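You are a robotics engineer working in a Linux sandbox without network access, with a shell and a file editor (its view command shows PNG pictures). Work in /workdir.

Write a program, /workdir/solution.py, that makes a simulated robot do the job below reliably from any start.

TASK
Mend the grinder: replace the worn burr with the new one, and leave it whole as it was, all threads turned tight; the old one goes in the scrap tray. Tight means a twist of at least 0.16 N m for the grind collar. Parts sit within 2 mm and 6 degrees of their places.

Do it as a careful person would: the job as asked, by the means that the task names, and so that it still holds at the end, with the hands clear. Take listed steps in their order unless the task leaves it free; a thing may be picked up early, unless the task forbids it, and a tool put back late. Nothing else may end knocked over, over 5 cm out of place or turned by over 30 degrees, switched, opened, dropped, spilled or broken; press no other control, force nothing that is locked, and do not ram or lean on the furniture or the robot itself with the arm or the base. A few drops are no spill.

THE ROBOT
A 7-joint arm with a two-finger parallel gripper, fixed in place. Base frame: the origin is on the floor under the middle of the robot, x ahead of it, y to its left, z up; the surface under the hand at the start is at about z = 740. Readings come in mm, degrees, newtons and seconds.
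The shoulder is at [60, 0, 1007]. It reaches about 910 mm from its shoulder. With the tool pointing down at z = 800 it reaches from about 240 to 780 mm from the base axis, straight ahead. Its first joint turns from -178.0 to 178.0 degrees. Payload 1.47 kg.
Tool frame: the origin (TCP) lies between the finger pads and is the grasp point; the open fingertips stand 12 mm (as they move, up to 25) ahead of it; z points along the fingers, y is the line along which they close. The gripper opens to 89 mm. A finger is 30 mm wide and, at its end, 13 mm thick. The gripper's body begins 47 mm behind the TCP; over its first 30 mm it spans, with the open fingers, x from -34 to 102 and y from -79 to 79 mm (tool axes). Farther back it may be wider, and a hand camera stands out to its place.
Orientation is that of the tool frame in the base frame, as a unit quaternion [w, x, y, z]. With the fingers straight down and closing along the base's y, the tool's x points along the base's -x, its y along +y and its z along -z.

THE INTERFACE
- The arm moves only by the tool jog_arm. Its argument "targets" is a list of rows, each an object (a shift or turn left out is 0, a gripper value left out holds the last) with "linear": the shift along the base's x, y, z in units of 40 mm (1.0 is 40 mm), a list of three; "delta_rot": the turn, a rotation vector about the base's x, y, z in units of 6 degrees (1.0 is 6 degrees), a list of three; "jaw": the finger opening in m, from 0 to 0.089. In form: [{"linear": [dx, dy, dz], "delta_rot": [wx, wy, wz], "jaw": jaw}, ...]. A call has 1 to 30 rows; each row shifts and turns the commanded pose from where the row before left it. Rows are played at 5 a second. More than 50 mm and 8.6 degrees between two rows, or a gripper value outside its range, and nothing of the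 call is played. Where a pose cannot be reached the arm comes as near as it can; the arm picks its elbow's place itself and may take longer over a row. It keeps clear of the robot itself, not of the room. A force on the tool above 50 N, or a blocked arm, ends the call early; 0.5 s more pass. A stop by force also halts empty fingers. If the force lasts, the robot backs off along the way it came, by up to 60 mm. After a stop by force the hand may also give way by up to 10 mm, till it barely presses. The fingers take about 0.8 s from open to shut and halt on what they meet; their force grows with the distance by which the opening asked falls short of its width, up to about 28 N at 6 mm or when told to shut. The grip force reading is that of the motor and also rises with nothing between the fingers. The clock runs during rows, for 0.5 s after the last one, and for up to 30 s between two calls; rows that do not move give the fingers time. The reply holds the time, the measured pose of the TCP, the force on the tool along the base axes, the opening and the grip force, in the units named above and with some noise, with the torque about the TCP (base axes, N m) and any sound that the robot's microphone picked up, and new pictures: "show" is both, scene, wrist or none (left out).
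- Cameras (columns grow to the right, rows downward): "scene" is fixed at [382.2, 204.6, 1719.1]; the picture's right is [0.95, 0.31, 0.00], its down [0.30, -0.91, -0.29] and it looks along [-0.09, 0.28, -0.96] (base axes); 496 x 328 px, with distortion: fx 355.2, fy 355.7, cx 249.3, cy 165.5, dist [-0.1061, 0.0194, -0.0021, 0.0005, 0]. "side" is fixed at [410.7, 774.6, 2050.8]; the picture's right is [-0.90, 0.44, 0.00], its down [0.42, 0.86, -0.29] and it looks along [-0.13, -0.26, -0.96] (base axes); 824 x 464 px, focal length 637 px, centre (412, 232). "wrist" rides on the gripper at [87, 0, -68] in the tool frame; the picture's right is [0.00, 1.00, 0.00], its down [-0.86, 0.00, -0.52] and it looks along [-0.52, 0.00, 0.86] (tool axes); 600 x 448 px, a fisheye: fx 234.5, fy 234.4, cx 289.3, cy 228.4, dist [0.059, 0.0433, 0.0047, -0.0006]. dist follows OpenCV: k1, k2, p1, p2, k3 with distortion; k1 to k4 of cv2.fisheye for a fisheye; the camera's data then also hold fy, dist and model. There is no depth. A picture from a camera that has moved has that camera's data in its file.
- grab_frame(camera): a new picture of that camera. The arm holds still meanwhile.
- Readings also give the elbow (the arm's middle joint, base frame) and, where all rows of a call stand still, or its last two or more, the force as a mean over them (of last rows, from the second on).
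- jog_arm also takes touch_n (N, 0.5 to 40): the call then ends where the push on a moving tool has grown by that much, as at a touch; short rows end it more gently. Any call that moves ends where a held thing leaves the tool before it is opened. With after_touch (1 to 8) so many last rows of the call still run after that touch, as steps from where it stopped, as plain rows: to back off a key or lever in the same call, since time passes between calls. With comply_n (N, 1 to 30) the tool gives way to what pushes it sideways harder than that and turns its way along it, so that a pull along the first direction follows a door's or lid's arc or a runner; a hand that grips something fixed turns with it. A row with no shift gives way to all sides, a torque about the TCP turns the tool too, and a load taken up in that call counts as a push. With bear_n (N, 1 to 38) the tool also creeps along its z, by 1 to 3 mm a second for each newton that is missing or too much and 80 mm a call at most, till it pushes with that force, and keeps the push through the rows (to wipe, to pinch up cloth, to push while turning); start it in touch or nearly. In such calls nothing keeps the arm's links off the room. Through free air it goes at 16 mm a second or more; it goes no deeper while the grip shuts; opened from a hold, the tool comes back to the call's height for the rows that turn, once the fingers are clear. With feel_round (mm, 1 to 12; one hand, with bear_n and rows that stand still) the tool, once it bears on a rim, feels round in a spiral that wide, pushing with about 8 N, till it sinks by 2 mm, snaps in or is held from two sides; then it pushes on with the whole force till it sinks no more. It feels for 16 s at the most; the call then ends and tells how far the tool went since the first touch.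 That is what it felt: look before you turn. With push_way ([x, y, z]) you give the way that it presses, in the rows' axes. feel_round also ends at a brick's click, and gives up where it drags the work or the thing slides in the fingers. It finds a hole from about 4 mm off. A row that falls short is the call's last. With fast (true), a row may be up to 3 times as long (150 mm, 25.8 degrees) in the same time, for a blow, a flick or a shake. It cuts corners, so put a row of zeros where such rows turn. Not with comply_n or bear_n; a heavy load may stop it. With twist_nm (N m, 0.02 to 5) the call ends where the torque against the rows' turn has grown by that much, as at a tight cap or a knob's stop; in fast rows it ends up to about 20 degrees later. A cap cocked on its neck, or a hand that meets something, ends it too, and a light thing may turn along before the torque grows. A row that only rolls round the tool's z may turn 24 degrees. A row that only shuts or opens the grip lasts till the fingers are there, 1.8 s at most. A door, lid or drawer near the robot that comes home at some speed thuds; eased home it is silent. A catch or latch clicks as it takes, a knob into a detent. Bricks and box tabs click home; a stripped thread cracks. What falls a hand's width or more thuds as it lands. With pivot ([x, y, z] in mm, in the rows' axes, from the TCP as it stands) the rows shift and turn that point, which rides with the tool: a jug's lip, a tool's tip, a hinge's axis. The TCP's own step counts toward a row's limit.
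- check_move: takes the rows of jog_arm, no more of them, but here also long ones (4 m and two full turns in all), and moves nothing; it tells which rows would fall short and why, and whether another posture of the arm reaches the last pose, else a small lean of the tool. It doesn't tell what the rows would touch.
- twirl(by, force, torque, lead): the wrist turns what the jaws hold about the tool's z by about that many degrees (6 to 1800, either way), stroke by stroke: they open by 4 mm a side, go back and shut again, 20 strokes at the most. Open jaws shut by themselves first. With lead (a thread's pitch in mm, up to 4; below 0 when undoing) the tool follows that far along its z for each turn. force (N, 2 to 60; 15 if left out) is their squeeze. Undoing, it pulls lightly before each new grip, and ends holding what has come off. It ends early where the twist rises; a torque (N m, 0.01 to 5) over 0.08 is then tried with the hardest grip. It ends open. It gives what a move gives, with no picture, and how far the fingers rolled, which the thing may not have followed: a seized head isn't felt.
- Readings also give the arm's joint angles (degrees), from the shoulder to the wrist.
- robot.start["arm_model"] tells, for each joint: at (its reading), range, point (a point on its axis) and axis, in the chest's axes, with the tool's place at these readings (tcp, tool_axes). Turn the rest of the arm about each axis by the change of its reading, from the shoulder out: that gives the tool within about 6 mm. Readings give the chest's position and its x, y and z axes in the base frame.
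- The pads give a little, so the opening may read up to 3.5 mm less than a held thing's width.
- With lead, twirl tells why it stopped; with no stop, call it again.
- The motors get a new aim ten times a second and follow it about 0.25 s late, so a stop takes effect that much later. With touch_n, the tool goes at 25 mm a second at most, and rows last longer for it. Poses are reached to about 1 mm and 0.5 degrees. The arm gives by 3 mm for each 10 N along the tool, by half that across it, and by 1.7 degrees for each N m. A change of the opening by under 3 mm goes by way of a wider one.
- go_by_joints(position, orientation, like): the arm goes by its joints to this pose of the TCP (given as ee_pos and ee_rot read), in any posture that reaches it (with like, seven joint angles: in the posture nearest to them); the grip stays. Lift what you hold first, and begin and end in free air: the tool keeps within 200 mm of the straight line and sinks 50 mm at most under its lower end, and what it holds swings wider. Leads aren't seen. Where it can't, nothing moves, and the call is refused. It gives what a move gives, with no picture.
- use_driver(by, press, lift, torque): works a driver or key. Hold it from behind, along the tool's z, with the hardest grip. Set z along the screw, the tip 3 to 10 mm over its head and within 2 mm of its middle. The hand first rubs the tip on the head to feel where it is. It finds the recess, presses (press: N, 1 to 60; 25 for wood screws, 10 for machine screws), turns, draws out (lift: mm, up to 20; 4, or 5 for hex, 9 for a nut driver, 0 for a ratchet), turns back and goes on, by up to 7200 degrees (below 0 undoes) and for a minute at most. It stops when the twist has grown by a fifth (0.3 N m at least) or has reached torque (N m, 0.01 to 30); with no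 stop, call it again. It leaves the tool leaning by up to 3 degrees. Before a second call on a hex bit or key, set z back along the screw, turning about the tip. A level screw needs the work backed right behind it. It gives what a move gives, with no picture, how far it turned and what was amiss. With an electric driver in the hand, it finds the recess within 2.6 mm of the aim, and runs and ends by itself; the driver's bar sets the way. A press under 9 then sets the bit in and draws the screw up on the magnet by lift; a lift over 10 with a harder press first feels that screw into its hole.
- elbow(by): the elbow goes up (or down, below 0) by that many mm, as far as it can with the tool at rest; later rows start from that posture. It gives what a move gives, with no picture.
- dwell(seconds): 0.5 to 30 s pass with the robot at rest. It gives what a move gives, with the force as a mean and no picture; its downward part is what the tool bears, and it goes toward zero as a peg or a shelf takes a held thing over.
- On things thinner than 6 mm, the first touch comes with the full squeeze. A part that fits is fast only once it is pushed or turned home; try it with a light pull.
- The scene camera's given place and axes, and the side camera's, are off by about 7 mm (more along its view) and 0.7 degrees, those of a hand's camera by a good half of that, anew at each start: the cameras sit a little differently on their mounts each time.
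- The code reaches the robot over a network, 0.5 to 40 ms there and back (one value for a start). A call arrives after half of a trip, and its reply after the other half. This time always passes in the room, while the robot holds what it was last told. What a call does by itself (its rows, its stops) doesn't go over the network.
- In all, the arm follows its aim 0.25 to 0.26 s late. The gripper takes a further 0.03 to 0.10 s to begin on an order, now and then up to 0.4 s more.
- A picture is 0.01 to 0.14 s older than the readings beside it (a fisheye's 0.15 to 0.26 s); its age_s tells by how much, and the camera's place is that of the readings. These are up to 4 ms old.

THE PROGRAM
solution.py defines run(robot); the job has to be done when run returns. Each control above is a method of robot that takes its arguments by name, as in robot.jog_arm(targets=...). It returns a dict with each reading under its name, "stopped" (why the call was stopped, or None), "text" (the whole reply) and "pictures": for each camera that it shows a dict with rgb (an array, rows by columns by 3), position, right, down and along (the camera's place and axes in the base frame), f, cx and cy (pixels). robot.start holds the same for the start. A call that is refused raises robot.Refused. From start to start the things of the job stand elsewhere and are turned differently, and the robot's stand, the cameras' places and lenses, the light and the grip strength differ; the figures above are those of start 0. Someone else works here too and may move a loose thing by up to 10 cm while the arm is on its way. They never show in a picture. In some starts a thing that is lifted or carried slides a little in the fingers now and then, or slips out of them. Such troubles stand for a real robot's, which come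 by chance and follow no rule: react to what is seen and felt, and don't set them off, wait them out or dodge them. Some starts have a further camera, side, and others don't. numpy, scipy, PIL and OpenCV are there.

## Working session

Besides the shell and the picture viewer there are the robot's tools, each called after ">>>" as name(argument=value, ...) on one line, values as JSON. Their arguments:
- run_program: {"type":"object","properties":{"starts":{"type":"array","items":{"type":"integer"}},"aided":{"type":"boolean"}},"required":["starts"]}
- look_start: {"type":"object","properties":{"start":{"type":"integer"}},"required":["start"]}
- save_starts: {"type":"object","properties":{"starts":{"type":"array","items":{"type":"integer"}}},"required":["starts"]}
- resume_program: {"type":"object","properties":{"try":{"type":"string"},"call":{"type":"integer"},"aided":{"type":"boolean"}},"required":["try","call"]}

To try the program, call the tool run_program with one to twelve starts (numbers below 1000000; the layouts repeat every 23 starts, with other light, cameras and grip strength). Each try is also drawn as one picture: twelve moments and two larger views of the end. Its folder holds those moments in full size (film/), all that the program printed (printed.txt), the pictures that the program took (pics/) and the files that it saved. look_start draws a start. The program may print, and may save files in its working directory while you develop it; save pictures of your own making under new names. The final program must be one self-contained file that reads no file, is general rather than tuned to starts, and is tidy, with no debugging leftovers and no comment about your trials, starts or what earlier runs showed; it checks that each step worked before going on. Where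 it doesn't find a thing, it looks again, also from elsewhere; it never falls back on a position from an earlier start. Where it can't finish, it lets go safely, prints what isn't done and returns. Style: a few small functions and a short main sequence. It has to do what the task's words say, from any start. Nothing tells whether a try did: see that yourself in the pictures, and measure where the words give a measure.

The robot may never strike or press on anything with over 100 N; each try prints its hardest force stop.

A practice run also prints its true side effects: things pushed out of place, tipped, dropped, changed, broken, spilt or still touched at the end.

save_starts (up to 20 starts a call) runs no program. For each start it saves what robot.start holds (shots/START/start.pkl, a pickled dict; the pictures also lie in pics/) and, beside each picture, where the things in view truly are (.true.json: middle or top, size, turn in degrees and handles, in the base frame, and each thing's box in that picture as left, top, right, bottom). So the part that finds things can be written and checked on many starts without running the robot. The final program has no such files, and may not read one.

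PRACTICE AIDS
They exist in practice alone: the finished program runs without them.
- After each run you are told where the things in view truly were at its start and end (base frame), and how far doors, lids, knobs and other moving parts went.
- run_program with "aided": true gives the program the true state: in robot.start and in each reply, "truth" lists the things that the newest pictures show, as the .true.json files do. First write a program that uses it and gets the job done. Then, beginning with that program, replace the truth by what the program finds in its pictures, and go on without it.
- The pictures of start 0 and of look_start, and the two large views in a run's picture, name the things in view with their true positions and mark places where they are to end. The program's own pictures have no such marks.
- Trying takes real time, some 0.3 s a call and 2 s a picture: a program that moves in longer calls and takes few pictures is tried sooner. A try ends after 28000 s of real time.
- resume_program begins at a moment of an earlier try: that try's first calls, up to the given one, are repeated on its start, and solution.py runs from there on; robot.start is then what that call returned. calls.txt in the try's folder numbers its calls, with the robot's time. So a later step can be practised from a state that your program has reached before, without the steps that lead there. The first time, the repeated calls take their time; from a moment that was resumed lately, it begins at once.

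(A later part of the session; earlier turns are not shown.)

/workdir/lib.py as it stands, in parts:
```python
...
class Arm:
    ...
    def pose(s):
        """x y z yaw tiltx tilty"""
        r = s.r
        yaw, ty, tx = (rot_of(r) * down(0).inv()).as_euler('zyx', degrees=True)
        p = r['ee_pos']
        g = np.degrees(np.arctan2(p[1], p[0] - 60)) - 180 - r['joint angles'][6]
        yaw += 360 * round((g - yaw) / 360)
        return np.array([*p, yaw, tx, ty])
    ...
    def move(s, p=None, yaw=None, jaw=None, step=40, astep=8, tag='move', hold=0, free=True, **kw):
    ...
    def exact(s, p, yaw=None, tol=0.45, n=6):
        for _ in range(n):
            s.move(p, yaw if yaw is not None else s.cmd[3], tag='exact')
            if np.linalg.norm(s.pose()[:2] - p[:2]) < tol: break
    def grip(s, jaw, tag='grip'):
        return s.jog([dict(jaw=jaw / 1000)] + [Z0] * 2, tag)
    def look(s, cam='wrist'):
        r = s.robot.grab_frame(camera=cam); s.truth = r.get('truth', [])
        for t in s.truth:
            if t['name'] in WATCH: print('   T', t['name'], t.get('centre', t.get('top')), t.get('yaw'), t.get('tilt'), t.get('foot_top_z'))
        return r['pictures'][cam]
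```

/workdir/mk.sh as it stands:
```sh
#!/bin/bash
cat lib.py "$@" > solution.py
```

View /workdir/v/a.png

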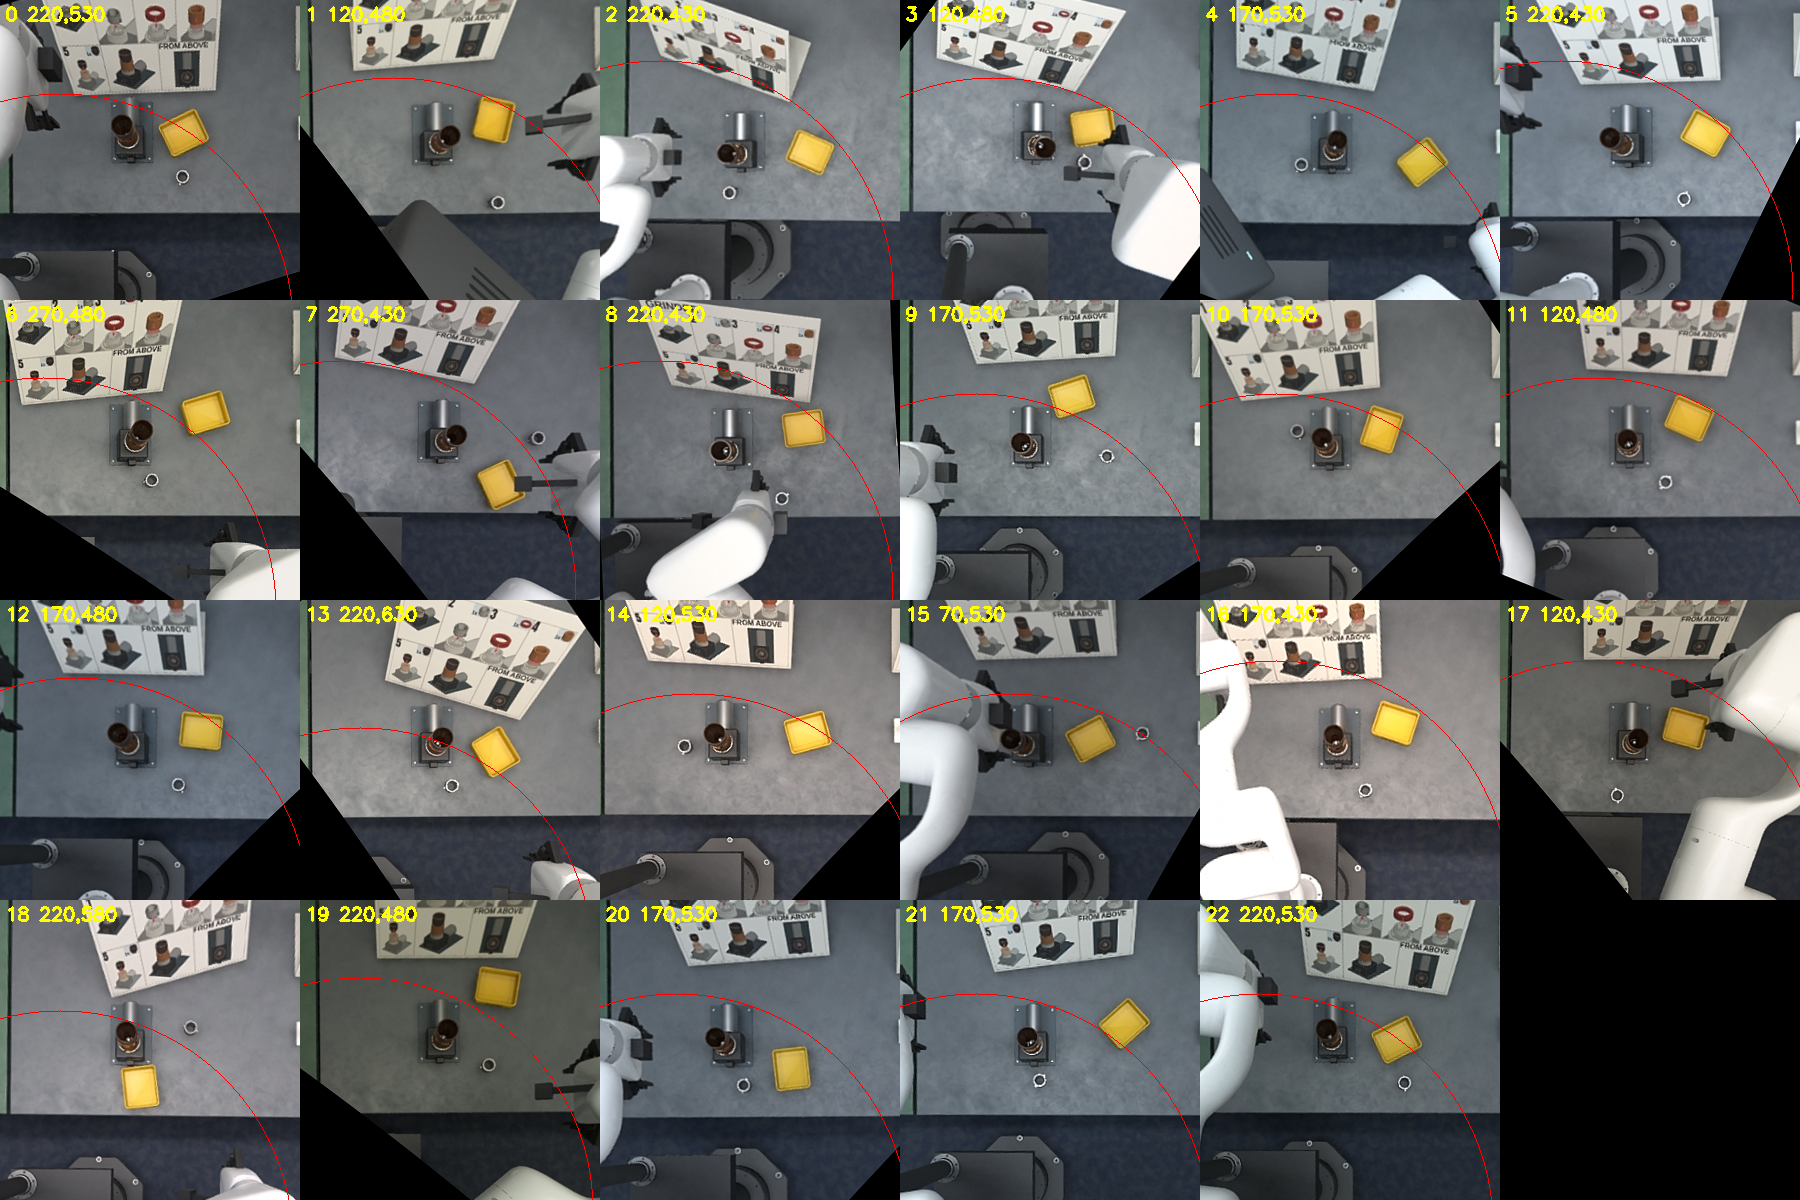

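```bash
cd /workdir; cat > e11.py <<'E'
PARTS = {  # foot height in the grinder, grip height over the foot, approach opening
    'bean funnel': (847, 42, 76), 'grind collar': (818, 30, 76), 'burr retainer': (833, 25, 64), 'worn burr': (816, 39, 56), 'new burr': (816, 39, 56)}
KNOWN = {}
def see(a, cam='wrist'):
    a.look(cam)
    for t in a.truth:
        c = np.array(t.get('centre', t.get('top')))
        KNOWN[t['name']] = (c, t['yaw'], t.get('tilt', 0))
def natural(p):
    return np.degrees(np.arctan2(p[1], p[0] - 60)) - 180
def rel(a, name, tag):
    see(a); c, y, t = KNOWN[name]; p = a.pose()
    print('   REL', tag, name, (c - p[:3]).round(1), 'yaw', round((y - p[3]) % 360), 'tilt', t, 'w', a.r['width'], 'at', c)
def carry(a, name, p, yaw):
    top = 860 + PARTS[name][1] + (12 if name == 'bean funnel' else 0)
    a.move([*a.cmd[:2], a.cmd[2] + 30], step=5, free=False)
    a.move([*a.cmd[:2], top])
    rel(a, name, 'lifted')
    a.move([p[0], p[1], top], yaw)
    rel(a, name, 'carried')
    if a.r['width'] < 30: raise SystemExit
def park(a, name, p, floor=740):
    carry(a, name, p, natural(p))
    a.move([p[0], p[1], floor + PARTS[name][1] + 12])
    rel(a, name, 'low')
    a.move([p[0], p[1], floor + PARTS[name][1] - 6], step=3, touch_n=3)
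    a.grip(PARTS[name][2])
    a.move([p[0], p[1], 900])
def take(a, name, p, foot, yaw):
    a.move([p[0], p[1], max(a.cmd[2], 900)], yaw, jaw=PARTS[name][2])
    a.move([p[0], p[1], foot + PARTS[name][1] + 45])
    see(a)
    if foot == 740:
        q = KNOWN[name][0]
        if np.linalg.norm(q[:2] - p[:2]) > 4: print('   MOVED', name, p, q); a.move([p[0], p[1], 900]); return take(a, name, q, foot, yaw)
        p = q
    a.move([p[0], p[1], foot + PARTS[name][1] + 3])
    a.exact(np.array([p[0], p[1], foot + PARTS[name][1]]))
    a.grip(0)
    rel(a, name, 'gripped')
def seat(a, name, G, yaw, dz=0):
    carry(a, name, G, yaw)
    z = PARTS[name][0] + PARTS[name][1] + dz
    a.move([G[0], G[1], z + 28])
    off = KNOWN[name][0][:2] - a.pose()[:2]
    a.exact(np.array([G[0], G[1], z + 25]))
    a.move([G[0], G[1], z - 6], step=3, touch_n=5)
    print('   SEAT', name, round(a.pose()[2] - z, 1))
    rel(a, name, 'seated')
def run(robot):
    a = Arm(robot)
    for t in robot.start['truth']: KNOWN[t['name']] = (np.array(t.get('centre', t.get('top'))), t['yaw'], 0)
    G = KNOWN['bean funnel'][0].astype(float); G[2] = 0; n = natural(G)
    spots = {'bean funnel': G + (-250, 10, 0), 'grind collar': G + (-240, -110, 0), 'burr retainer': G + (-130, -130, 0)}
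    try:
        a.move(G + 960 * Z, n)
        take(a, 'bean funnel', G, 847, n); park(a, 'bean funnel', spots['bean funnel'])
        take(a, 'grind collar', G, 818, n - 140)
        for k in range(4):
            if k:
                a.grip(68); a.move(None, n - 140, astep=22); a.exact(G + a.cmd[2] * Z); a.grip(0)
            a.move(a.cmd[:3] + Z * 1.5 * 280 / 360, n + 140, astep=14, free=False, twist_nm=0.8)
        park(a, 'grind collar', spots['grind collar'])
        take(a, 'burr retainer', G, 833, n); park(a, 'burr retainer', spots['burr retainer'])
        take(a, 'worn burr', G, 816, n)
        T = KNOWN['scrap tray'][0]; v = T[:2] - (60, 0); T[:2] -= v / np.linalg.norm(v) * 20
        park(a, 'worn burr', T, 744)
        for name in ('new burr', 'burr retainer', 'grind collar', 'bean funnel'):
            p = KNOWN[name][0]
            take(a, name, p, 740, natural(p))
            yaw = n + 140 if name == 'grind collar' else n
            if name == 'new burr':
                yaw = a.pose()[3] - KNOWN[name][1]; yaw += 180 * round((n - yaw) / 180)
            seat(a, name, G, yaw, 4.5 * (name == 'grind collar'))
            if name == 'grind collar':
                for k in range(4):
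                    if k:
                        a.grip(68); a.move(None, n + 140, astep=22); a.exact(G + a.cmd[2] * Z); a.grip(0)
                    a.move(a.cmd[:3] - Z * 1.5 * 260 / 360, n - 120, astep=14, free=False, twist_nm=0.2)
                for k in range(12):
                    a.move(None, a.cmd[3] - 4, free=False, hold=1)
                    if a.r['torque'][2] > 0.26: break
                print('   TIGHT', a.r['torque'])
            a.grip(PARTS[name][2]); a.move(G + 950 * Z)
    except SystemExit:
        print('   LOST'); 
        for k in range(2): a.move(None, hold=5)
        see(a); see(a, 'scene'); print(KNOWN)
E
./mk.sh e11.py
```

```text
(no output)
```

>>> run_program(starts=[1,2,3,5,7,8,11,12,16,17,20,22], aided=true)

```text
start 1: the program ran to its end; ended at 109 s after 87 calls; force stops 0; side effects: none; picture: runs/015_start1/film.png
truly, at the start (base frame, mm): new burr middle [303.0, 312.0, 752.0], turned 171.0 degrees; bean funnel middle [120.0, 480.0, 873.0], turned 0.0 degrees; grind collar middle [120.0, 480.0, 837.0], turned 0.0 degrees; worn burr middle [120.0, 480.0, 828.0], turned 0.0 degrees; scrap tray top [295.0, 556.0, 744.0], turned -104.0 degrees; scrap tray middle [295.0, 556.0, 754.0], turned -104.0 degrees
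truly, at the end (base frame, mm): new burr middle [303.0, 312.0, 752.0], turned 171.0 degrees; burr retainer middle [120.0, 480.0, 838.0], turned 0.0 degrees; bean funnel middle [-130.0, 491.0, 766.0], turned 28.0 degrees; grind collar middle [-119.0, 370.0, 759.0], turned -62.0 degrees; worn burr middle [120.0, 480.0, 828.0], turned 0.0 degrees; scrap tray top [295.0, 556.0, 744.0], turned -104.0 degrees; scrap tray middle [295.0, 556.0, 754.0], turned -104.0 degrees
64.0, -0.2, 0.1] F=[-0.3, 1.2, 0.3] T=[-0.01, 0.01, 0.02] w=57.2 g=27.1 
      | out of reach, approached as far as the arm can: row 3 (row 3: the arm would meet the robot's body; short by 3.0 mm and 0.0 degrees)
[91.2] grip: [-118.8, 370.2, 852.3, -64.0, -0.2, 0.1] F=[-0.1, -0.1, -0.3] T=[0.0, 0.02, 0.02] w=75.4 g=0.1 
[92.6] move: [-119.1, 369.5, 981.2, -63.9, -0.2, 0.1] F=[-0.3, -0.1, 0.1] T=[-0.01, 0.0, 0.01] w=75.4 g=0.1 
[95.2] move: [119.4, 478.9, 983.0, -97.2, -0.2, 0.2] F=[0.9, 0.3, 0.2] T=[-0.01, -0.01, 0.0] w=63.9 g=0.0 
[96.7] move: [121.2, 479.0, 979.2, -97.1, -0.2, 0.3] F=[-0.8, -1.0, 0.1] T=[0.02, 0.04, -0.02] w=63.9 g=0.1 
[97.7] move: [122.2, 481.6, 911.9, -97.1, -0.2, 0.3] F=[0.1, -0.2, 1.0] T=[0.01, 0.06, -0.01] w=63.9 g=0.1 
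[98.4] exact: [121.7, 480.8, 907.9, -97.1, -0.2, 0.3] F=[1.1, -0.4, 0.3] T=[-0.02, 0.01, -0.03] w=63.9 g=0.0 
[99.3] exact: [121.8, 480.0, 894.6, -97.1, -0.2, 0.3] F=[-0.3, -0.7, 0.7] T=[0.02, 0.02, 0.03] w=63.9 g=0.0 
[100.0] exact: [120.3, 480.2, 890.3, -97.2, -0.2, 0.3] F=[-0.8, 0.1, -0.7] T=[0.0, -0.01, 0.04] w=63.9 g=0.1 
[101.8] grip: [120.4, 480.3, 890.5, -97.1, -0.1, 0.1] F=[-0.2, -0.2, 0.1] T=[0.01, 0.04, -0.01] w=0.1 g=23.2 
   REL gripped burr retainer [ -0.4  -0.3 -52.5] yaw 97 tilt 0 w 0.1 at [120. 480. 838.]
[103.5] move: [118.7, 480.0, 920.1, -97.1, -0.1, 0.1] F=[0.3, 0.1, 1.2] T=[-0.02, -0.03, 0.0] w=0.1 g=23.1 
[104.2] move: [119.9, 479.6, 909.4, -97.1, -0.1, 0.1] F=[0.9, 0.0, -0.1] T=[0.0, 0.03, -0.01] w=0.1 g=22.9 
   REL lifted burr retainer [  0.1   0.4 -71.4] yaw 97 tilt 0 w 0.1 at [120. 480. 838.]
[105.8] move: [-10.3, 350.5, 905.3, -78.7, 0.4, -0.3] F=[-0.3, 0.2, -0.4] T=[0.0, 0.0, 0.01] w=0.1 g=22.8 
   REL carried burr retainer [130.3 129.5 -67.3] yaw 79 tilt 0 w 0.1 at [120. 480. 838.]
   LOST
[107.5] move: [-10.3, 351.5, 905.3, -78.8, 0.2, -0.1] F=[-0.0, -0.2, 0.1] T=[0.0, -0.03, 0.01] w=0.1 g=22.6 
[109.3] move: [-10.3, 351.5, 905.3, -78.8, 0.2, -0.1] F=[-0.0, 0.0, 0.1] T=[-0.02, 0.02, 0.01] w=0.1 g=22.7 
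{'new burr': (array([303., 312., 752.]), 171.0, 0), 'bean funnel': (array([-130.,  491.,  766.]), 28.0, 0), 'grind collar': (array([-119.,  370.,  759.]), -62.0, 0), 'worn burr': (array([120., 480., 828.]), 0.0, 0), 'scrap tray': (array([295., 556., 754.]), -104.0, 0), 'burr retainer': (array([120., 480., 838.]), 0.0, 0), 'grinder leaflet': (array([ 88., 824., 873.]), 4.0, 0), 'valve coil': (array([-542.,  369.,  758.]), -14.0, 0), 'spout stand': (array([-550.,  569.,  753.]), 0.0, 0)}

start 2: the program ran to its end; ended at 250 s after 207 calls; force stops 0; side effects: none; picture: runs/015_start2/film.png
truly, at the start (base frame, mm): new burr middle [183.0, 313.0, 752.0], turned 35.0 degrees; bean funnel middle [220.0, 430.0, 873.0], turned 0.0 degrees; grind collar middle [220.0, 430.0, 837.0], turned 0.0 degrees; worn burr middle [220.0, 430.0, 828.0], turned 0.0 degrees; scrap tray top [424.0, 437.0, 744.0], turned -23.0 degrees; grinder leaflet middle [192.0, 750.0, 873.0], turned -19.0 degrees; scrap tray middle [424.0, 437.0, 754.0], turned -23.0 degrees
truly, at the end (base frame, mm): new burr middle [220.0, 430.0, 828.0], turned 0.0 degrees; burr retainer middle [220.0, 430.0, 838.0], turned 0.0 degrees; bean funnel middle [221.0, 430.0, 873.0], turned 1.0 degrees; grind collar middle [220.0, 430.0, 838.0], turned 49.0 degrees; worn burr middle [411.0, 422.0, 756.0], turned -19.0 degrees; scrap tray top [424.0, 437.0, 744.0], turned -23.0 degrees; scrap tray middle [424.0, 437.0, 754.0], turned -23.0 degrees; grinder leaflet middle [192.0, 750.0, 873.0], turned -19.0 degrees
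 847.5, -262.1, -0.0, 0.0] F=[0.2, 0.1, 0.3] T=[-0.02, -0.03, -0.02] w=75.9 g=0.0 
[225.6] move: [219.7, 431.1, 949.0, -262.6, 0.4, 0.1] F=[0.2, 0.2, 0.3] T=[0.03, -0.01, -0.03] w=75.9 g=0.1 
[230.8] move: [-30.9, 439.9, 948.6, -78.4, -0.2, -0.3] F=[0.2, -0.1, 1.1] T=[-0.02, 0.03, 0.03] w=75.9 g=0.1 
[232.1] move: [-30.5, 440.0, 826.1, -78.6, -0.4, -0.1] F=[-0.1, -0.6, 0.0] T=[-0.01, 0.01, -0.02] w=75.9 g=0.0 
[233.0] move: [-30.7, 439.5, 784.8, -78.6, -0.2, -0.3] F=[-0.3, 0.4, 0.3] T=[0.02, 0.0, -0.03] w=75.9 g=0.0 
[233.8] exact: [-30.6, 439.4, 781.6, -78.6, -0.2, -0.3] F=[0.2, -0.8, -0.3] T=[0.02, 0.0, -0.02] w=75.9 g=0.0 
[234.5] exact: [-30.6, 439.5, 781.7, -78.6, -0.2, -0.3] F=[0.0, -0.3, -0.7] T=[-0.01, -0.01, 0.01] w=75.9 g=0.2 
[235.2] exact: [-30.6, 439.5, 781.7, -78.6, -0.2, -0.3] F=[-0.2, -0.7, -0.5] T=[-0.02, 0.03, 0.02] w=75.9 g=0.0 
[235.9] exact: [-29.4, 440.6, 781.9, -78.6, 0.1, 0.2] F=[-0.6, 0.1, -0.5] T=[-0.02, 0.0, -0.04] w=75.9 g=0.0 
[236.7] exact: [-29.9, 439.9, 781.7, -78.6, 0.1, 0.2] F=[0.4, 0.1, 0.5] T=[-0.01, 0.03, -0.01] w=75.9 g=0.1 
[238.2] grip: [-29.8, 440.0, 781.8, -78.6, 0.1, 0.2] F=[-0.0, -0.1, -0.1] T=[0.02, -0.01, -0.02] w=55.1 g=27.5 
   REL gripped bean funnel [ -0.2   0.  -15.8] yaw 111 tilt 0 w 55.1 at [-30. 440. 766.]
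[239.9] move: [-30.3, 440.0, 811.1, -78.6, 0.1, 0.1] F=[0.4, -0.7, -0.9] T=[0.03, -0.01, 0.0] w=55.1 g=27.1 
[241.1] move: [-30.7, 438.9, 913.1, -78.6, 0.1, 0.1] F=[0.2, 0.7, -1.2] T=[0.0, 0.02, 0.02] w=55.1 g=27.1 
   REL lifted bean funnel [ -0.3   0.1 -16.1] yaw 111 tilt 0 w 55.1 at [-31. 439. 897.]
[243.0] move: [221.0, 428.9, 912.6, -110.2, -0.0, 0.0] F=[-0.1, 0.2, -0.5] T=[0.02, 0.03, 0.01] w=55.1 g=27.3 
   REL carried bean funnel [  0.    0.1 -15.6] yaw 110 tilt 0 w 55.1 at [221. 429. 897.]
[243.8] move: [220.1, 429.1, 916.1, -110.2, -0.0, 0.0] F=[1.2, -0.6, 0.7] T=[0.01, 0.03, 0.0] w=55.1 g=27.3 
[244.5] exact: [220.0, 429.9, 913.4, -110.1, -0.0, 0.0] F=[-0.4, 0.5, 0.3] T=[0.01, 0.04, -0.01] w=55.1 g=27.3 
[247.2] move: [219.5, 430.5, 889.0, -110.2, -0.0, 0.0] F=[0.5, 0.4, 0.3] T=[-0.04, -0.03, 0.0] w=55.1 g=27.3 stopped in row 11: the force on the tool changed b
   SEAT bean funnel 0.0
   REL seated bean funnel [  0.5   0.5 -16. ] yaw 110 tilt 0 w 55.1 at [220. 431. 873.]
[248.7] grip: [219.5, 430.6, 889.0, -110.2, -0.0, 0.0] F=[-0.1, -0.0, 0.1] T=[-0.03, -0.03, 0.01] w=76.4 g=0.1 
[249.7] move: [219.7, 429.1, 950.3, -110.1, 0.2, -0.0] F=[0.0, 0.1, -0.2] T=[-0.03, 0.01, -0.03] w=76.4 g=0.0

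start 3: the program ran to its end; ended at 106 s after 84 calls; force stops 0; side effects: grinder collar on the floor; picture: runs/015_start3/film.png
truly, at the start (base frame, mm): new burr middle [263.0, 431.0, 752.0], turned -94.0 degrees; bean funnel middle [120.0, 480.0, 873.0], turned 0.0 degrees; grind collar middle [120.0, 480.0, 837.0], turned 0.0 degrees; worn burr middle [120.0, 480.0, 828.0], turned 0.0 degrees; scrap tray top [286.0, 533.0, 744.0], turned 9.0 degrees; scrap tray middle [286.0, 533.0, 754.0], turned 9.0 degrees; grinder leaflet middle [57.0, 780.0, 873.0], turned -13.0 degrees
truly, at the end (base frame, mm): new burr middle [263.0, 431.0, 752.0], turned -94.0 degrees; burr retainer middle [120.0, 480.0, 838.0], turned 0.0 degrees; bean funnel middle [-131.0, 491.0, 766.0], turned 29.0 degrees; grind collar middle [-118.0, 365.0, 29.0], turned 53.0 degrees; worn burr middle [120.0, 480.0, 828.0], turned 0.0 degrees; scrap tray top [286.0, 533.0, 744.0], turned 9.0 degrees; scrap tray middle [286.0, 533.0, 754.0], turned 9.0 degrees; grinder leaflet middle [57.0, 780.0, 873.0], turned -13.0 degrees
.0] move: [-119.8, 369.8, 974.3, -64.3, 0.0, 0.3] F=[0.0, -0.3, 0.0] T=[0.01, -0.06, 0.01] w=75.8 g=0.0 
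[91.0] move: [122.9, 478.7, 976.8, -97.2, -0.1, 0.1] F=[1.1, 1.0, -0.2] T=[0.0, 0.0, 0.02] w=63.4 g=0.1 
[91.7] move: [122.2, 479.1, 974.6, -97.2, 0.2, -0.0] F=[0.9, -0.1, -0.5] T=[0.01, 0.05, -0.02] w=63.4 g=0.0 
[92.7] move: [123.5, 479.5, 907.4, -97.2, 0.0, 0.2] F=[-0.5, 0.0, 0.1] T=[0.03, 0.01, 0.03] w=63.4 g=0.0 
[93.4] exact: [122.4, 479.9, 903.8, -97.2, 0.2, -0.0] F=[-0.5, 0.3, -0.5] T=[0.04, 0.01, 0.01] w=63.4 g=0.0 
[94.2] exact: [122.1, 479.7, 892.4, -97.2, 0.1, 0.1] F=[-0.9, 0.8, -0.8] T=[0.01, 0.02, 0.01] w=63.4 g=0.0 
[94.9] exact: [120.8, 479.5, 887.4, -97.2, 0.2, -0.0] F=[0.6, -0.4, 0.8] T=[0.0, 0.02, 0.02] w=63.4 g=0.0 
[95.6] exact: [121.0, 479.6, 880.7, -97.2, 0.1, 0.1] F=[0.5, -0.1, 0.5] T=[-0.02, -0.02, -0.02] w=63.4 g=0.1 
[96.4] exact: [120.7, 480.2, 876.6, -97.2, 0.2, -0.0] F=[0.1, 0.4, -0.8] T=[0.03, 0.0, 0.0] w=63.4 g=0.0 
[97.1] exact: [119.8, 480.0, 871.8, -97.2, 0.2, -0.0] F=[-1.2, 0.1, 0.5] T=[-0.01, -0.01, -0.02] w=63.4 g=0.0 
[98.8] grip: [119.7, 480.2, 871.9, -97.2, 0.2, -0.0] F=[-0.1, 0.2, 0.2] T=[-0.01, -0.03, -0.02] w=0.0 g=19.5 
   REL gripped burr retainer [  0.3  -0.2 -33.9] yaw 97 tilt 0 w 0.0 at [120. 480. 838.]
[100.6] move: [118.7, 479.9, 901.8, -97.2, 0.1, 0.1] F=[0.5, 0.4, -0.5] T=[-0.03, -0.01, 0.03] w=0.0 g=19.8 
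[101.3] move: [119.9, 479.1, 896.7, -97.2, 0.2, -0.0] F=[-0.2, 0.4, -0.3] T=[-0.01, -0.06, -0.01] w=0.0 g=19.8 
   REL lifted burr retainer [  0.1   0.9 -58.7] yaw 97 tilt 0 w 0.0 at [120. 480. 838.]
[102.9] move: [-12.8, 351.4, 894.9, -78.7, 0.2, -0.1] F=[-0.1, 0.8, -0.1] T=[-0.03, -0.03, -0.02] w=0.0 g=19.7 
   REL carried burr retainer [132.8 128.6 -56.9] yaw 79 tilt 0 w 0.0 at [120. 480. 838.]
   LOST
[104.7] move: [-12.3, 351.9, 894.9, -78.8, 0.1, -0.1] F=[0.1, -0.2, -0.1] T=[0.02, 0.01, 0.01] w=0.0 g=19.8 
[106.4] move: [-12.3, 351.9, 894.9, -78.8, 0.1, -0.1] F=[-0.1, -0.1, -0.1] T=[0.01, 0.0, 0.0] w=0.0 g=19.4 
{'new burr': (array([263., 431., 752.]), -94.0, 0), 'bean funnel': (array([-131.,  491.,  766.]), 29.0, 0), 'grind collar': (array([-118.,  365.,   29.]), 53.0, 90), 'worn burr': (array([120., 480., 828.]), 0.0, 0), 'scrap tray': (array([286., 533., 754.]), 9.0, 0), 'grinder leaflet': (array([ 57., 780., 873.]), -13.0, 0), 'burr retainer': (array([120., 480., 838.]), 0.0, 0), 'valve coil': (array([-542.,  369.,  758.]), -14.0, 0), 'spout stand': (array([-550.,  569.,  753.]), 0.0, 0)}

start 5: the program ran to its end; ended at 254 s after 203 calls; force stops 0; side effects: none; picture: runs/015_start5/film.png
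truly, at the start (base frame, mm): new burr middle [383.0, 282.0, 752.0], turned -105.0 degrees; bean funnel middle [220.0, 430.0, 873.0], turned 0.0 degrees; grind collar middle [220.0, 430.0, 837.0], turned 0.0 degrees; worn burr middle [220.0, 430.0, 828.0], turned 0.0 degrees; scrap tray top [446.0, 475.0, 744.0], turned -29.0 degrees; grinder leaflet middle [276.0, 730.0, 873.0], turned 2.0 degrees
truly, at the end (base frame, mm): new burr middle [221.0, 431.0, 828.0], turned 0.0 degrees; burr retainer middle [220.0, 431.0, 838.0], turned 1.0 degrees; bean funnel middle [220.0, 431.0, 873.0], turned 0.0 degrees; grind collar middle [220.0, 430.0, 838.0], turned 42.0 degrees; worn burr middle [433.0, 460.0, 756.0], turned -18.0 degrees; scrap tray top [446.0, 475.0, 744.0], turned -29.0 degrees; scrap tray middle [446.0, 475.0, 754.0], turned -29.0 degrees; grinder leaflet middle [276.0, 730.0, 873.0], turned 2.0 degrees
.7, -78.6, 0.1, 0.2] F=[-0.5, -0.2, 0.8] T=[-0.05, -0.04, -0.02] w=75.7 g=0.0 
[234.9] move: [-29.3, 439.1, 783.9, -78.6, 0.1, 0.2] F=[0.0, 0.2, 0.1] T=[-0.01, 0.01, -0.02] w=75.7 g=0.0 
[235.6] exact: [-29.5, 439.2, 780.8, -78.6, 0.1, 0.2] F=[-0.1, 0.0, 0.2] T=[-0.02, 0.01, 0.0] w=75.7 g=0.0 
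[236.3] exact: [-29.4, 439.6, 781.9, -78.6, 0.1, 0.2] F=[1.1, 0.1, 0.4] T=[0.03, -0.03, -0.02] w=75.7 g=0.0 
[237.0] exact: [-29.4, 439.6, 781.9, -78.6, -0.1, -0.2] F=[0.7, -0.2, -0.5] T=[0.01, -0.01, -0.01] w=75.7 g=0.1 
[237.9] exact: [-29.9, 440.1, 781.6, -78.6, -0.1, -0.2] F=[-0.5, 0.5, 1.1] T=[0.0, 0.04, 0.0] w=75.7 g=0.1 
[239.4] grip: [-29.8, 439.9, 781.5, -78.6, -0.1, -0.2] F=[-0.0, 0.0, 0.1] T=[-0.02, 0.01, 0.01] w=54.9 g=27.9 
   REL gripped bean funnel [ -0.2   0.1 -15.5] yaw 111 tilt 0 w 54.9 at [-30. 440. 766.]
[241.1] move: [-30.0, 439.5, 811.6, -78.6, -0.1, -0.2] F=[0.7, 0.3, -0.3] T=[0.03, 0.0, -0.03] w=54.9 g=27.8 
[242.2] move: [-29.6, 439.9, 913.3, -78.6, -0.2, -0.0] F=[0.7, 0.2, -0.6] T=[0.02, -0.01, 0.01] w=54.9 g=27.6 
   REL lifted bean funnel [ -0.4   1.1 -15.3] yaw 111 tilt 0 w 54.9 at [-30. 441. 898.]
[244.9] move: [219.2, 429.6, 913.5, -110.4, 0.2, -0.0] F=[0.3, -0.1, 0.2] T=[0.04, 0.01, 0.01] w=54.9 g=27.5 
   REL carried bean funnel [ -0.2   0.4 -15.5] yaw 110 tilt 0 w 54.9 at [219. 430. 898.]
[245.7] move: [219.1, 429.5, 915.8, -110.4, 0.2, -0.0] F=[0.0, -0.8, 0.0] T=[-0.03, 0.01, -0.03] w=54.9 g=27.4 
[246.4] exact: [219.3, 429.9, 913.4, -110.4, 0.2, -0.0] F=[0.0, 0.1, 0.2] T=[0.0, -0.01, -0.04] w=54.9 g=27.5 
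[247.1] exact: [219.3, 429.9, 913.3, -110.4, 0.2, -0.0] F=[0.6, -0.2, 0.1] T=[0.01, 0.02, -0.01] w=54.9 g=27.2 
[247.8] exact: [219.3, 430.0, 913.2, -110.4, -0.3, 0.1] F=[-0.4, -0.1, -0.3] T=[0.02, 0.01, 0.0] w=54.9 g=27.7 
[248.5] exact: [219.7, 430.5, 913.1, -110.4, -0.3, 0.1] F=[-0.1, 0.0, -0.1] T=[-0.02, 0.01, -0.02] w=54.9 g=27.6 
[249.2] exact: [219.9, 430.1, 913.2, -110.4, 0.2, -0.1] F=[0.2, -0.6, 0.0] T=[-0.01, 0.0, -0.02] w=54.9 g=27.1 
[251.9] move: [220.2, 430.1, 888.6, -110.4, 0.1, -0.2] F=[0.2, -0.2, -0.8] T=[-0.03, 0.01, 0.0] w=54.9 g=27.3 stopped in row 11: the force on the tool changed b
   SEAT bean funnel -0.4
   REL seated bean funnel [ -0.2   0.9 -15.6] yaw 110 tilt 0 w 54.9 at [220. 431. 873.]
[253.4] grip: [220.2, 430.1, 888.6, -110.4, 0.2, -0.1] F=[-0.1, -0.1, 0.2] T=[-0.02, -0.03, 0.01] w=76.4 g=0.1 
[254.5] move: [220.4, 430.3, 949.4, -110.4, 0.1, -0.2] F=[0.3, 0.5, 0.3] T=[0.0, -0.01, 0.02] w=76.4 g=0.2

start 7: the program ran to its end; ended at 258 s after 214 calls; force stops 0; side effects: none; picture: runs/015_start7/film.png
truly, at the start (base frame, mm): new burr middle [553.0, 450.0, 752.0], turned 13.0 degrees; bean funnel middle [270.0, 430.0, 873.0], turned 0.0 degrees; grind collar middle [270.0, 430.0, 837.0], turned 0.0 degrees; worn burr middle [270.0, 430.0, 828.0], turned 0.0 degrees; scrap tray top [446.0, 313.0, 744.0], turned -65.0 degrees; scrap tray middle [446.0, 313.0, 754.0], turned -65.0 degrees
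truly, at the end (base frame, mm): new burr middle [270.0, 430.0, 828.0], turned 0.0 degrees; burr retainer middle [271.0, 429.0, 838.0], turned -2.0 degrees; bean funnel middle [270.0, 430.0, 873.0], turned 0.0 degrees; grind collar middle [270.0, 430.0, 838.0], turned 50.0 degrees; worn burr middle [430.0, 300.0, 756.0], turned -25.0 degrees; scrap tray top [446.0, 313.0, 744.0], turned -65.0 degrees; scrap tray middle [446.0, 313.0, 754.0], turned -65.0 degrees; grinder leaflet middle [183.0, 745.0, 873.0], turned -11.0 degrees
 F=[1.7, -3.0, 0.9] T=[0.06, 0.03, 0.15] w=57.2 g=27.9 
[232.6] move: [269.9, 429.8, 845.5, -263.7, -0.2, 0.2] F=[2.4, -1.2, 0.6] T=[0.03, 0.0, 0.24] w=57.2 g=27.7 
[233.5] move: [269.8, 429.8, 845.5, -267.6, -0.1, 0.2] F=[2.9, -2.6, 1.3] T=[0.04, 0.0, 0.29] w=57.2 g=27.9 
   TIGHT [0.04, 0.0, 0.29]
[235.1] grip: [270.0, 430.5, 845.0, -268.1, 0.2, -0.2] F=[0.2, -0.2, 0.1] T=[0.01, 0.0, 0.0] w=75.4 g=0.0 
[236.2] move: [269.4, 429.7, 948.1, -268.1, 0.1, -0.1] F=[0.5, 0.9, -0.4] T=[0.03, 0.01, 0.03] w=75.4 g=0.1 
[241.3] move: [19.1, 439.6, 948.6, -84.7, -0.2, -0.0] F=[0.3, 0.0, -0.1] T=[0.03, 0.03, 0.03] w=75.4 g=0.1 
[242.7] move: [19.6, 439.3, 827.5, -84.6, -0.1, -0.1] F=[-0.5, -1.0, 0.5] T=[-0.02, 0.03, 0.0] w=75.4 g=0.0 
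[243.7] move: [19.3, 439.1, 783.9, -84.7, -0.2, -0.1] F=[-0.3, 0.0, 0.0] T=[-0.03, 0.02, 0.02] w=75.4 g=0.0 
[244.4] exact: [19.1, 438.9, 779.5, -84.6, -0.1, -0.1] F=[0.4, 0.0, 0.7] T=[-0.03, -0.02, 0.02] w=75.4 g=0.0 
[245.1] exact: [20.1, 439.7, 781.0, -84.7, -0.1, -0.1] F=[0.5, -0.2, 0.4] T=[-0.01, 0.0, -0.01] w=75.4 g=0.1 
[246.6] grip: [20.1, 439.7, 781.1, -84.7, -0.1, -0.1] F=[-0.2, -0.1, 0.0] T=[0.03, -0.03, -0.01] w=55.5 g=27.5 
   REL gripped bean funnel [ -0.1   0.3 -15.1] yaw 116 tilt 0 w 55.5 at [ 20. 440. 766.]
[248.4] move: [19.4, 439.7, 811.3, -84.7, -0.1, -0.1] F=[-0.3, -0.3, 0.7] T=[0.01, -0.03, 0.0] w=55.5 g=27.6 
[249.5] move: [20.1, 439.3, 911.5, -84.6, -0.1, -0.1] F=[-0.2, 0.1, -0.1] T=[0.0, 0.01, -0.04] w=55.5 g=28.1 
   REL lifted bean funnel [ -0.1   0.7 -15.5] yaw 116 tilt 0 w 55.5 at [ 20. 440. 896.]
[251.5] move: [270.6, 430.6, 910.3, -115.9, -0.2, 0.0] F=[-0.7, -0.6, -0.1] T=[-0.01, 0.02, 0.0] w=55.5 g=27.2 
   REL carried bean funnel [  0.4   0.4 -15.3] yaw 116 tilt 0 w 55.5 at [271. 431. 895.]
[252.3] move: [269.9, 430.1, 915.1, -115.9, -0.1, -0.1] F=[-0.4, 0.3, -0.3] T=[-0.03, 0.0, -0.05] w=55.5 g=27.4 
[253.0] exact: [269.8, 429.8, 912.4, -115.9, -0.3, -0.0] F=[-1.1, 0.4, -0.5] T=[0.0, -0.02, -0.04] w=55.5 g=28.0 
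[255.9] move: [269.4, 429.8, 888.2, -115.9, -0.1, -0.1] F=[0.1, -0.7, 0.9] T=[0.01, -0.02, 0.01] w=55.5 g=27.7 stopped in row 11: the force on the tool changed b
   SEAT bean funnel -0.8
   REL seated bean funnel [  0.6   0.2 -15.2] yaw 116 tilt 0 w 55.5 at [270. 430. 873.]
[257.4] grip: [269.4, 429.8, 888.2, -115.9, -0.1, -0.1] F=[0.1, -0.0, -0.0] T=[0.03, 0.03, 0.01] w=75.5 g=0.0 
[258.4] move: [268.5, 430.1, 948.5, -115.9, -0.1, -0.1] F=[-0.6, -0.4, -0.2] T=[-0.02, 0.04, -0.02] w=75.5 g=0.1

start 8: the program ran to its end; ended at 280 s after 232 calls; force stops 0; side effects: none; picture: runs/015_start8/film.png
truly, at the start (base frame, mm): new burr middle [371.0, 290.0, 752.0], turned 36.0 degrees; burr retainer middle [220.0, 430.0, 838.0], turned 0.0 degrees; bean funnel middle [220.0, 430.0, 873.0], turned 0.0 degrees; grind collar middle [220.0, 430.0, 837.0], turned 0.0 degrees; worn burr middle [220.0, 430.0, 828.0], turned 0.0 degrees; scrap tray top [436.0, 498.0, 744.0], turned 7.0 degrees; scrap tray middle [436.0, 498.0, 754.0], turned 7.0 degrees
truly, at the end (base frame, mm): new burr middle [219.0, 430.0, 828.0], turned 0.0 degrees; burr retainer middle [219.0, 430.0, 838.0], turned 1.0 degrees; bean funnel middle [220.0, 430.0, 873.0], turned 1.0 degrees; grind collar middle [220.0, 430.0, 838.0], turned 42.0 degrees; worn burr middle [428.0, 477.0, 756.0], turned -16.0 degrees; scrap tray top [439.0, 492.0, 744.0], turned 8.0 degrees; grinder leaflet middle [259.0, 700.0, 873.0], turned -7.0 degrees; scrap tray middle [439.0, 492.0, 754.0], turned 8.0 degrees
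 -0.1] F=[-0.1, -0.2, 0.6] T=[-0.01, 0.02, 0.0] w=76.0 g=0.1 
[260.9] exact: [-30.0, 438.0, 781.5, -78.6, 0.1, -0.1] F=[0.4, -0.1, -0.5] T=[0.01, -0.03, 0.01] w=76.0 g=0.3 
[261.6] exact: [-29.9, 438.8, 781.5, -78.6, 0.1, -0.1] F=[0.0, 0.2, -0.7] T=[0.0, -0.03, 0.02] w=76.0 g=0.0 
[262.4] exact: [-29.0, 439.1, 781.2, -78.6, 0.1, -0.1] F=[0.9, -0.4, -1.2] T=[0.02, 0.05, -0.02] w=76.0 g=0.1 
[263.1] exact: [-28.9, 440.0, 782.4, -78.6, 0.1, -0.1] F=[-0.9, -1.2, 0.3] T=[0.01, -0.01, -0.01] w=76.0 g=0.1 
[264.7] grip: [-29.0, 440.0, 782.5, -78.6, 0.1, -0.1] F=[0.1, -0.1, -0.2] T=[-0.01, -0.04, -0.01] w=55.1 g=22.2 
   REL gripped bean funnel [  0.    0.  -16.5] yaw 111 tilt 0 w 55.1 at [-29. 440. 766.]
[266.4] move: [-28.5, 440.8, 811.7, -78.6, 0.1, -0.1] F=[0.5, 0.1, -0.4] T=[0.02, -0.01, 0.0] w=55.1 g=21.5 
[267.6] move: [-27.1, 438.7, 913.0, -78.4, 0.1, -0.1] F=[0.3, -0.1, -0.7] T=[-0.01, 0.04, -0.02] w=55.1 g=21.8 
   REL lifted bean funnel [  0.1   0.3 -16. ] yaw 110 tilt 0 w 55.1 at [-27. 439. 897.]
[269.8] move: [222.2, 431.6, 914.8, -110.4, -0.1, -0.1] F=[0.0, 0.1, -0.7] T=[-0.01, -0.02, -0.01] w=55.1 g=21.5 
   REL carried bean funnel [ -0.2   0.4 -16.8] yaw 110 tilt 0 w 55.1 at [222. 432. 898.]
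[270.6] move: [221.1, 431.6, 917.2, -110.2, -0.1, -0.1] F=[0.6, 0.1, -0.8] T=[-0.01, -0.01, 0.01] w=55.1 g=21.5 
[271.3] exact: [220.2, 431.0, 913.6, -110.2, 0.1, -0.1] F=[0.7, 0.3, 0.2] T=[0.0, 0.01, 0.0] w=55.1 g=21.7 
[272.1] exact: [220.3, 430.8, 913.6, -110.2, -0.1, -0.1] F=[-0.4, 0.5, 0.5] T=[-0.02, 0.01, -0.03] w=55.1 g=21.4 
[272.8] exact: [220.3, 430.8, 913.6, -110.2, -0.1, -0.1] F=[-0.2, 0.2, -1.2] T=[0.03, 0.0, -0.03] w=55.1 g=21.8 
[273.5] exact: [219.1, 430.0, 914.3, -110.2, 0.1, -0.1] F=[-0.6, -0.1, -0.5] T=[0.03, -0.01, -0.03] w=55.1 g=22.1 
[274.3] exact: [219.3, 429.9, 913.9, -110.2, -0.1, -0.1] F=[-0.7, 0.7, -0.2] T=[0.01, 0.01, 0.0] w=55.1 g=21.2 
[275.0] exact: [220.3, 429.8, 913.9, -110.2, -0.1, -0.1] F=[0.1, -0.1, 0.3] T=[0.0, -0.01, -0.03] w=55.1 g=21.4 
[277.6] move: [220.4, 429.3, 889.5, -110.4, 0.1, -0.1] F=[0.4, 0.6, -0.1] T=[0.04, -0.04, 0.01] w=55.1 g=21.4 stopped in row 11: the force on the tool changed b
   SEAT bean funnel 0.5
   REL seated bean funnel [  0.6   0.7 -16.5] yaw 110 tilt 0 w 55.1 at [221. 430. 873.]
[279.2] grip: [220.9, 429.5, 889.5, -110.2, -0.0, 0.4] F=[0.0, 0.1, 0.0] T=[0.03, 0.01, -0.02] w=76.2 g=0.1 
[280.2] move: [219.2, 429.8, 951.1, -110.4, -0.0, 0.4] F=[0.6, -0.5, 0.1] T=[0.04, -0.01, -0.01] w=76.2 g=0.0

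start 11: the program ran to its end; ended at 105 s after 80 calls; force stops 0; side effects: none; picture: runs/015_start11/film.png
truly, at the start (base frame, mm): new burr middle [225.0, 383.0, 752.0], turned 51.0 degrees; bean funnel middle [120.0, 480.0, 873.0], turned 0.0 degrees; grind collar middle [120.0, 480.0, 837.0], turned 0.0 degrees; worn burr middle [120.0, 480.0, 828.0], turned 0.0 degrees; scrap tray top [295.0, 570.0, 744.0], turned 156.0 degrees
truly, at the end (base frame, mm): new burr middle [225.0, 383.0, 752.0], turned 51.0 degrees; burr retainer middle [120.0, 480.0, 838.0], turned 0.0 degrees; bean funnel middle [-132.0, 491.0, 766.0], turned 28.0 degrees; grind collar middle [-117.0, 370.0, 759.0], turned -63.0 degrees; worn burr middle [120.0, 480.0, 828.0], turned 0.0 degrees; scrap tray top [295.0, 570.0, 744.0], turned 156.0 degrees; scrap tray middle [295.0, 570.0, 754.0], turned 156.0 degrees
1
[89.1] grip: [-118.5, 370.3, 847.6, -63.8, -0.0, 0.0] F=[0.2, 0.2, 0.0] T=[-0.02, 0.05, 0.01] w=75.5 g=0.0 
      | stops so far: 1
[90.4] move: [-118.4, 370.5, 968.3, -63.8, 0.2, 0.0] F=[0.3, 0.2, -1.3] T=[0.03, 0.0, 0.0] w=75.5 g=0.0 
      | stops so far: 1
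[92.4] move: [120.4, 479.4, 971.1, -97.1, -0.2, 0.0] F=[-0.2, 0.4, -1.0] T=[0.0, -0.05, -0.03] w=63.5 g=0.0 
      | stops so far: 1
[93.1] move: [120.3, 479.4, 955.3, -97.0, -0.0, -0.2] F=[-0.1, 0.1, -0.3] T=[0.07, 0.01, 0.0] w=63.5 g=0.0 
      | stops so far: 1
[94.1] move: [121.4, 479.0, 895.6, -97.1, -0.1, -0.1] F=[0.3, 0.1, 0.2] T=[-0.02, -0.01, -0.04] w=63.5 g=0.0 
      | stops so far: 1
[94.8] exact: [121.1, 479.2, 889.2, -97.0, -0.0, -0.2] F=[0.2, -0.4, -0.5] T=[0.04, 0.01, 0.02] w=63.5 g=0.0 
      | stops so far: 1
[95.6] exact: [119.8, 480.2, 876.0, -97.0, -0.0, -0.2] F=[-0.1, 0.1, -0.4] T=[-0.01, -0.03, -0.02] w=63.5 g=0.1 
      | stops so far: 1
[97.3] grip: [120.2, 480.7, 876.1, -97.0, -0.0, -0.2] F=[-0.0, 0.0, -0.2] T=[-0.01, 0.03, 0.03] w=0.1 g=18.6 
      | stops so far: 1
   REL gripped burr retainer [ -0.2  -0.7 -38.1] yaw 97 tilt 0 w 0.1 at [120. 480. 838.]
[99.1] move: [119.6, 479.8, 907.2, -97.0, -0.0, -0.2] F=[-0.3, -0.1, 0.0] T=[0.0, -0.01, -0.02] w=0.1 g=18.6 
      | stops so far: 1
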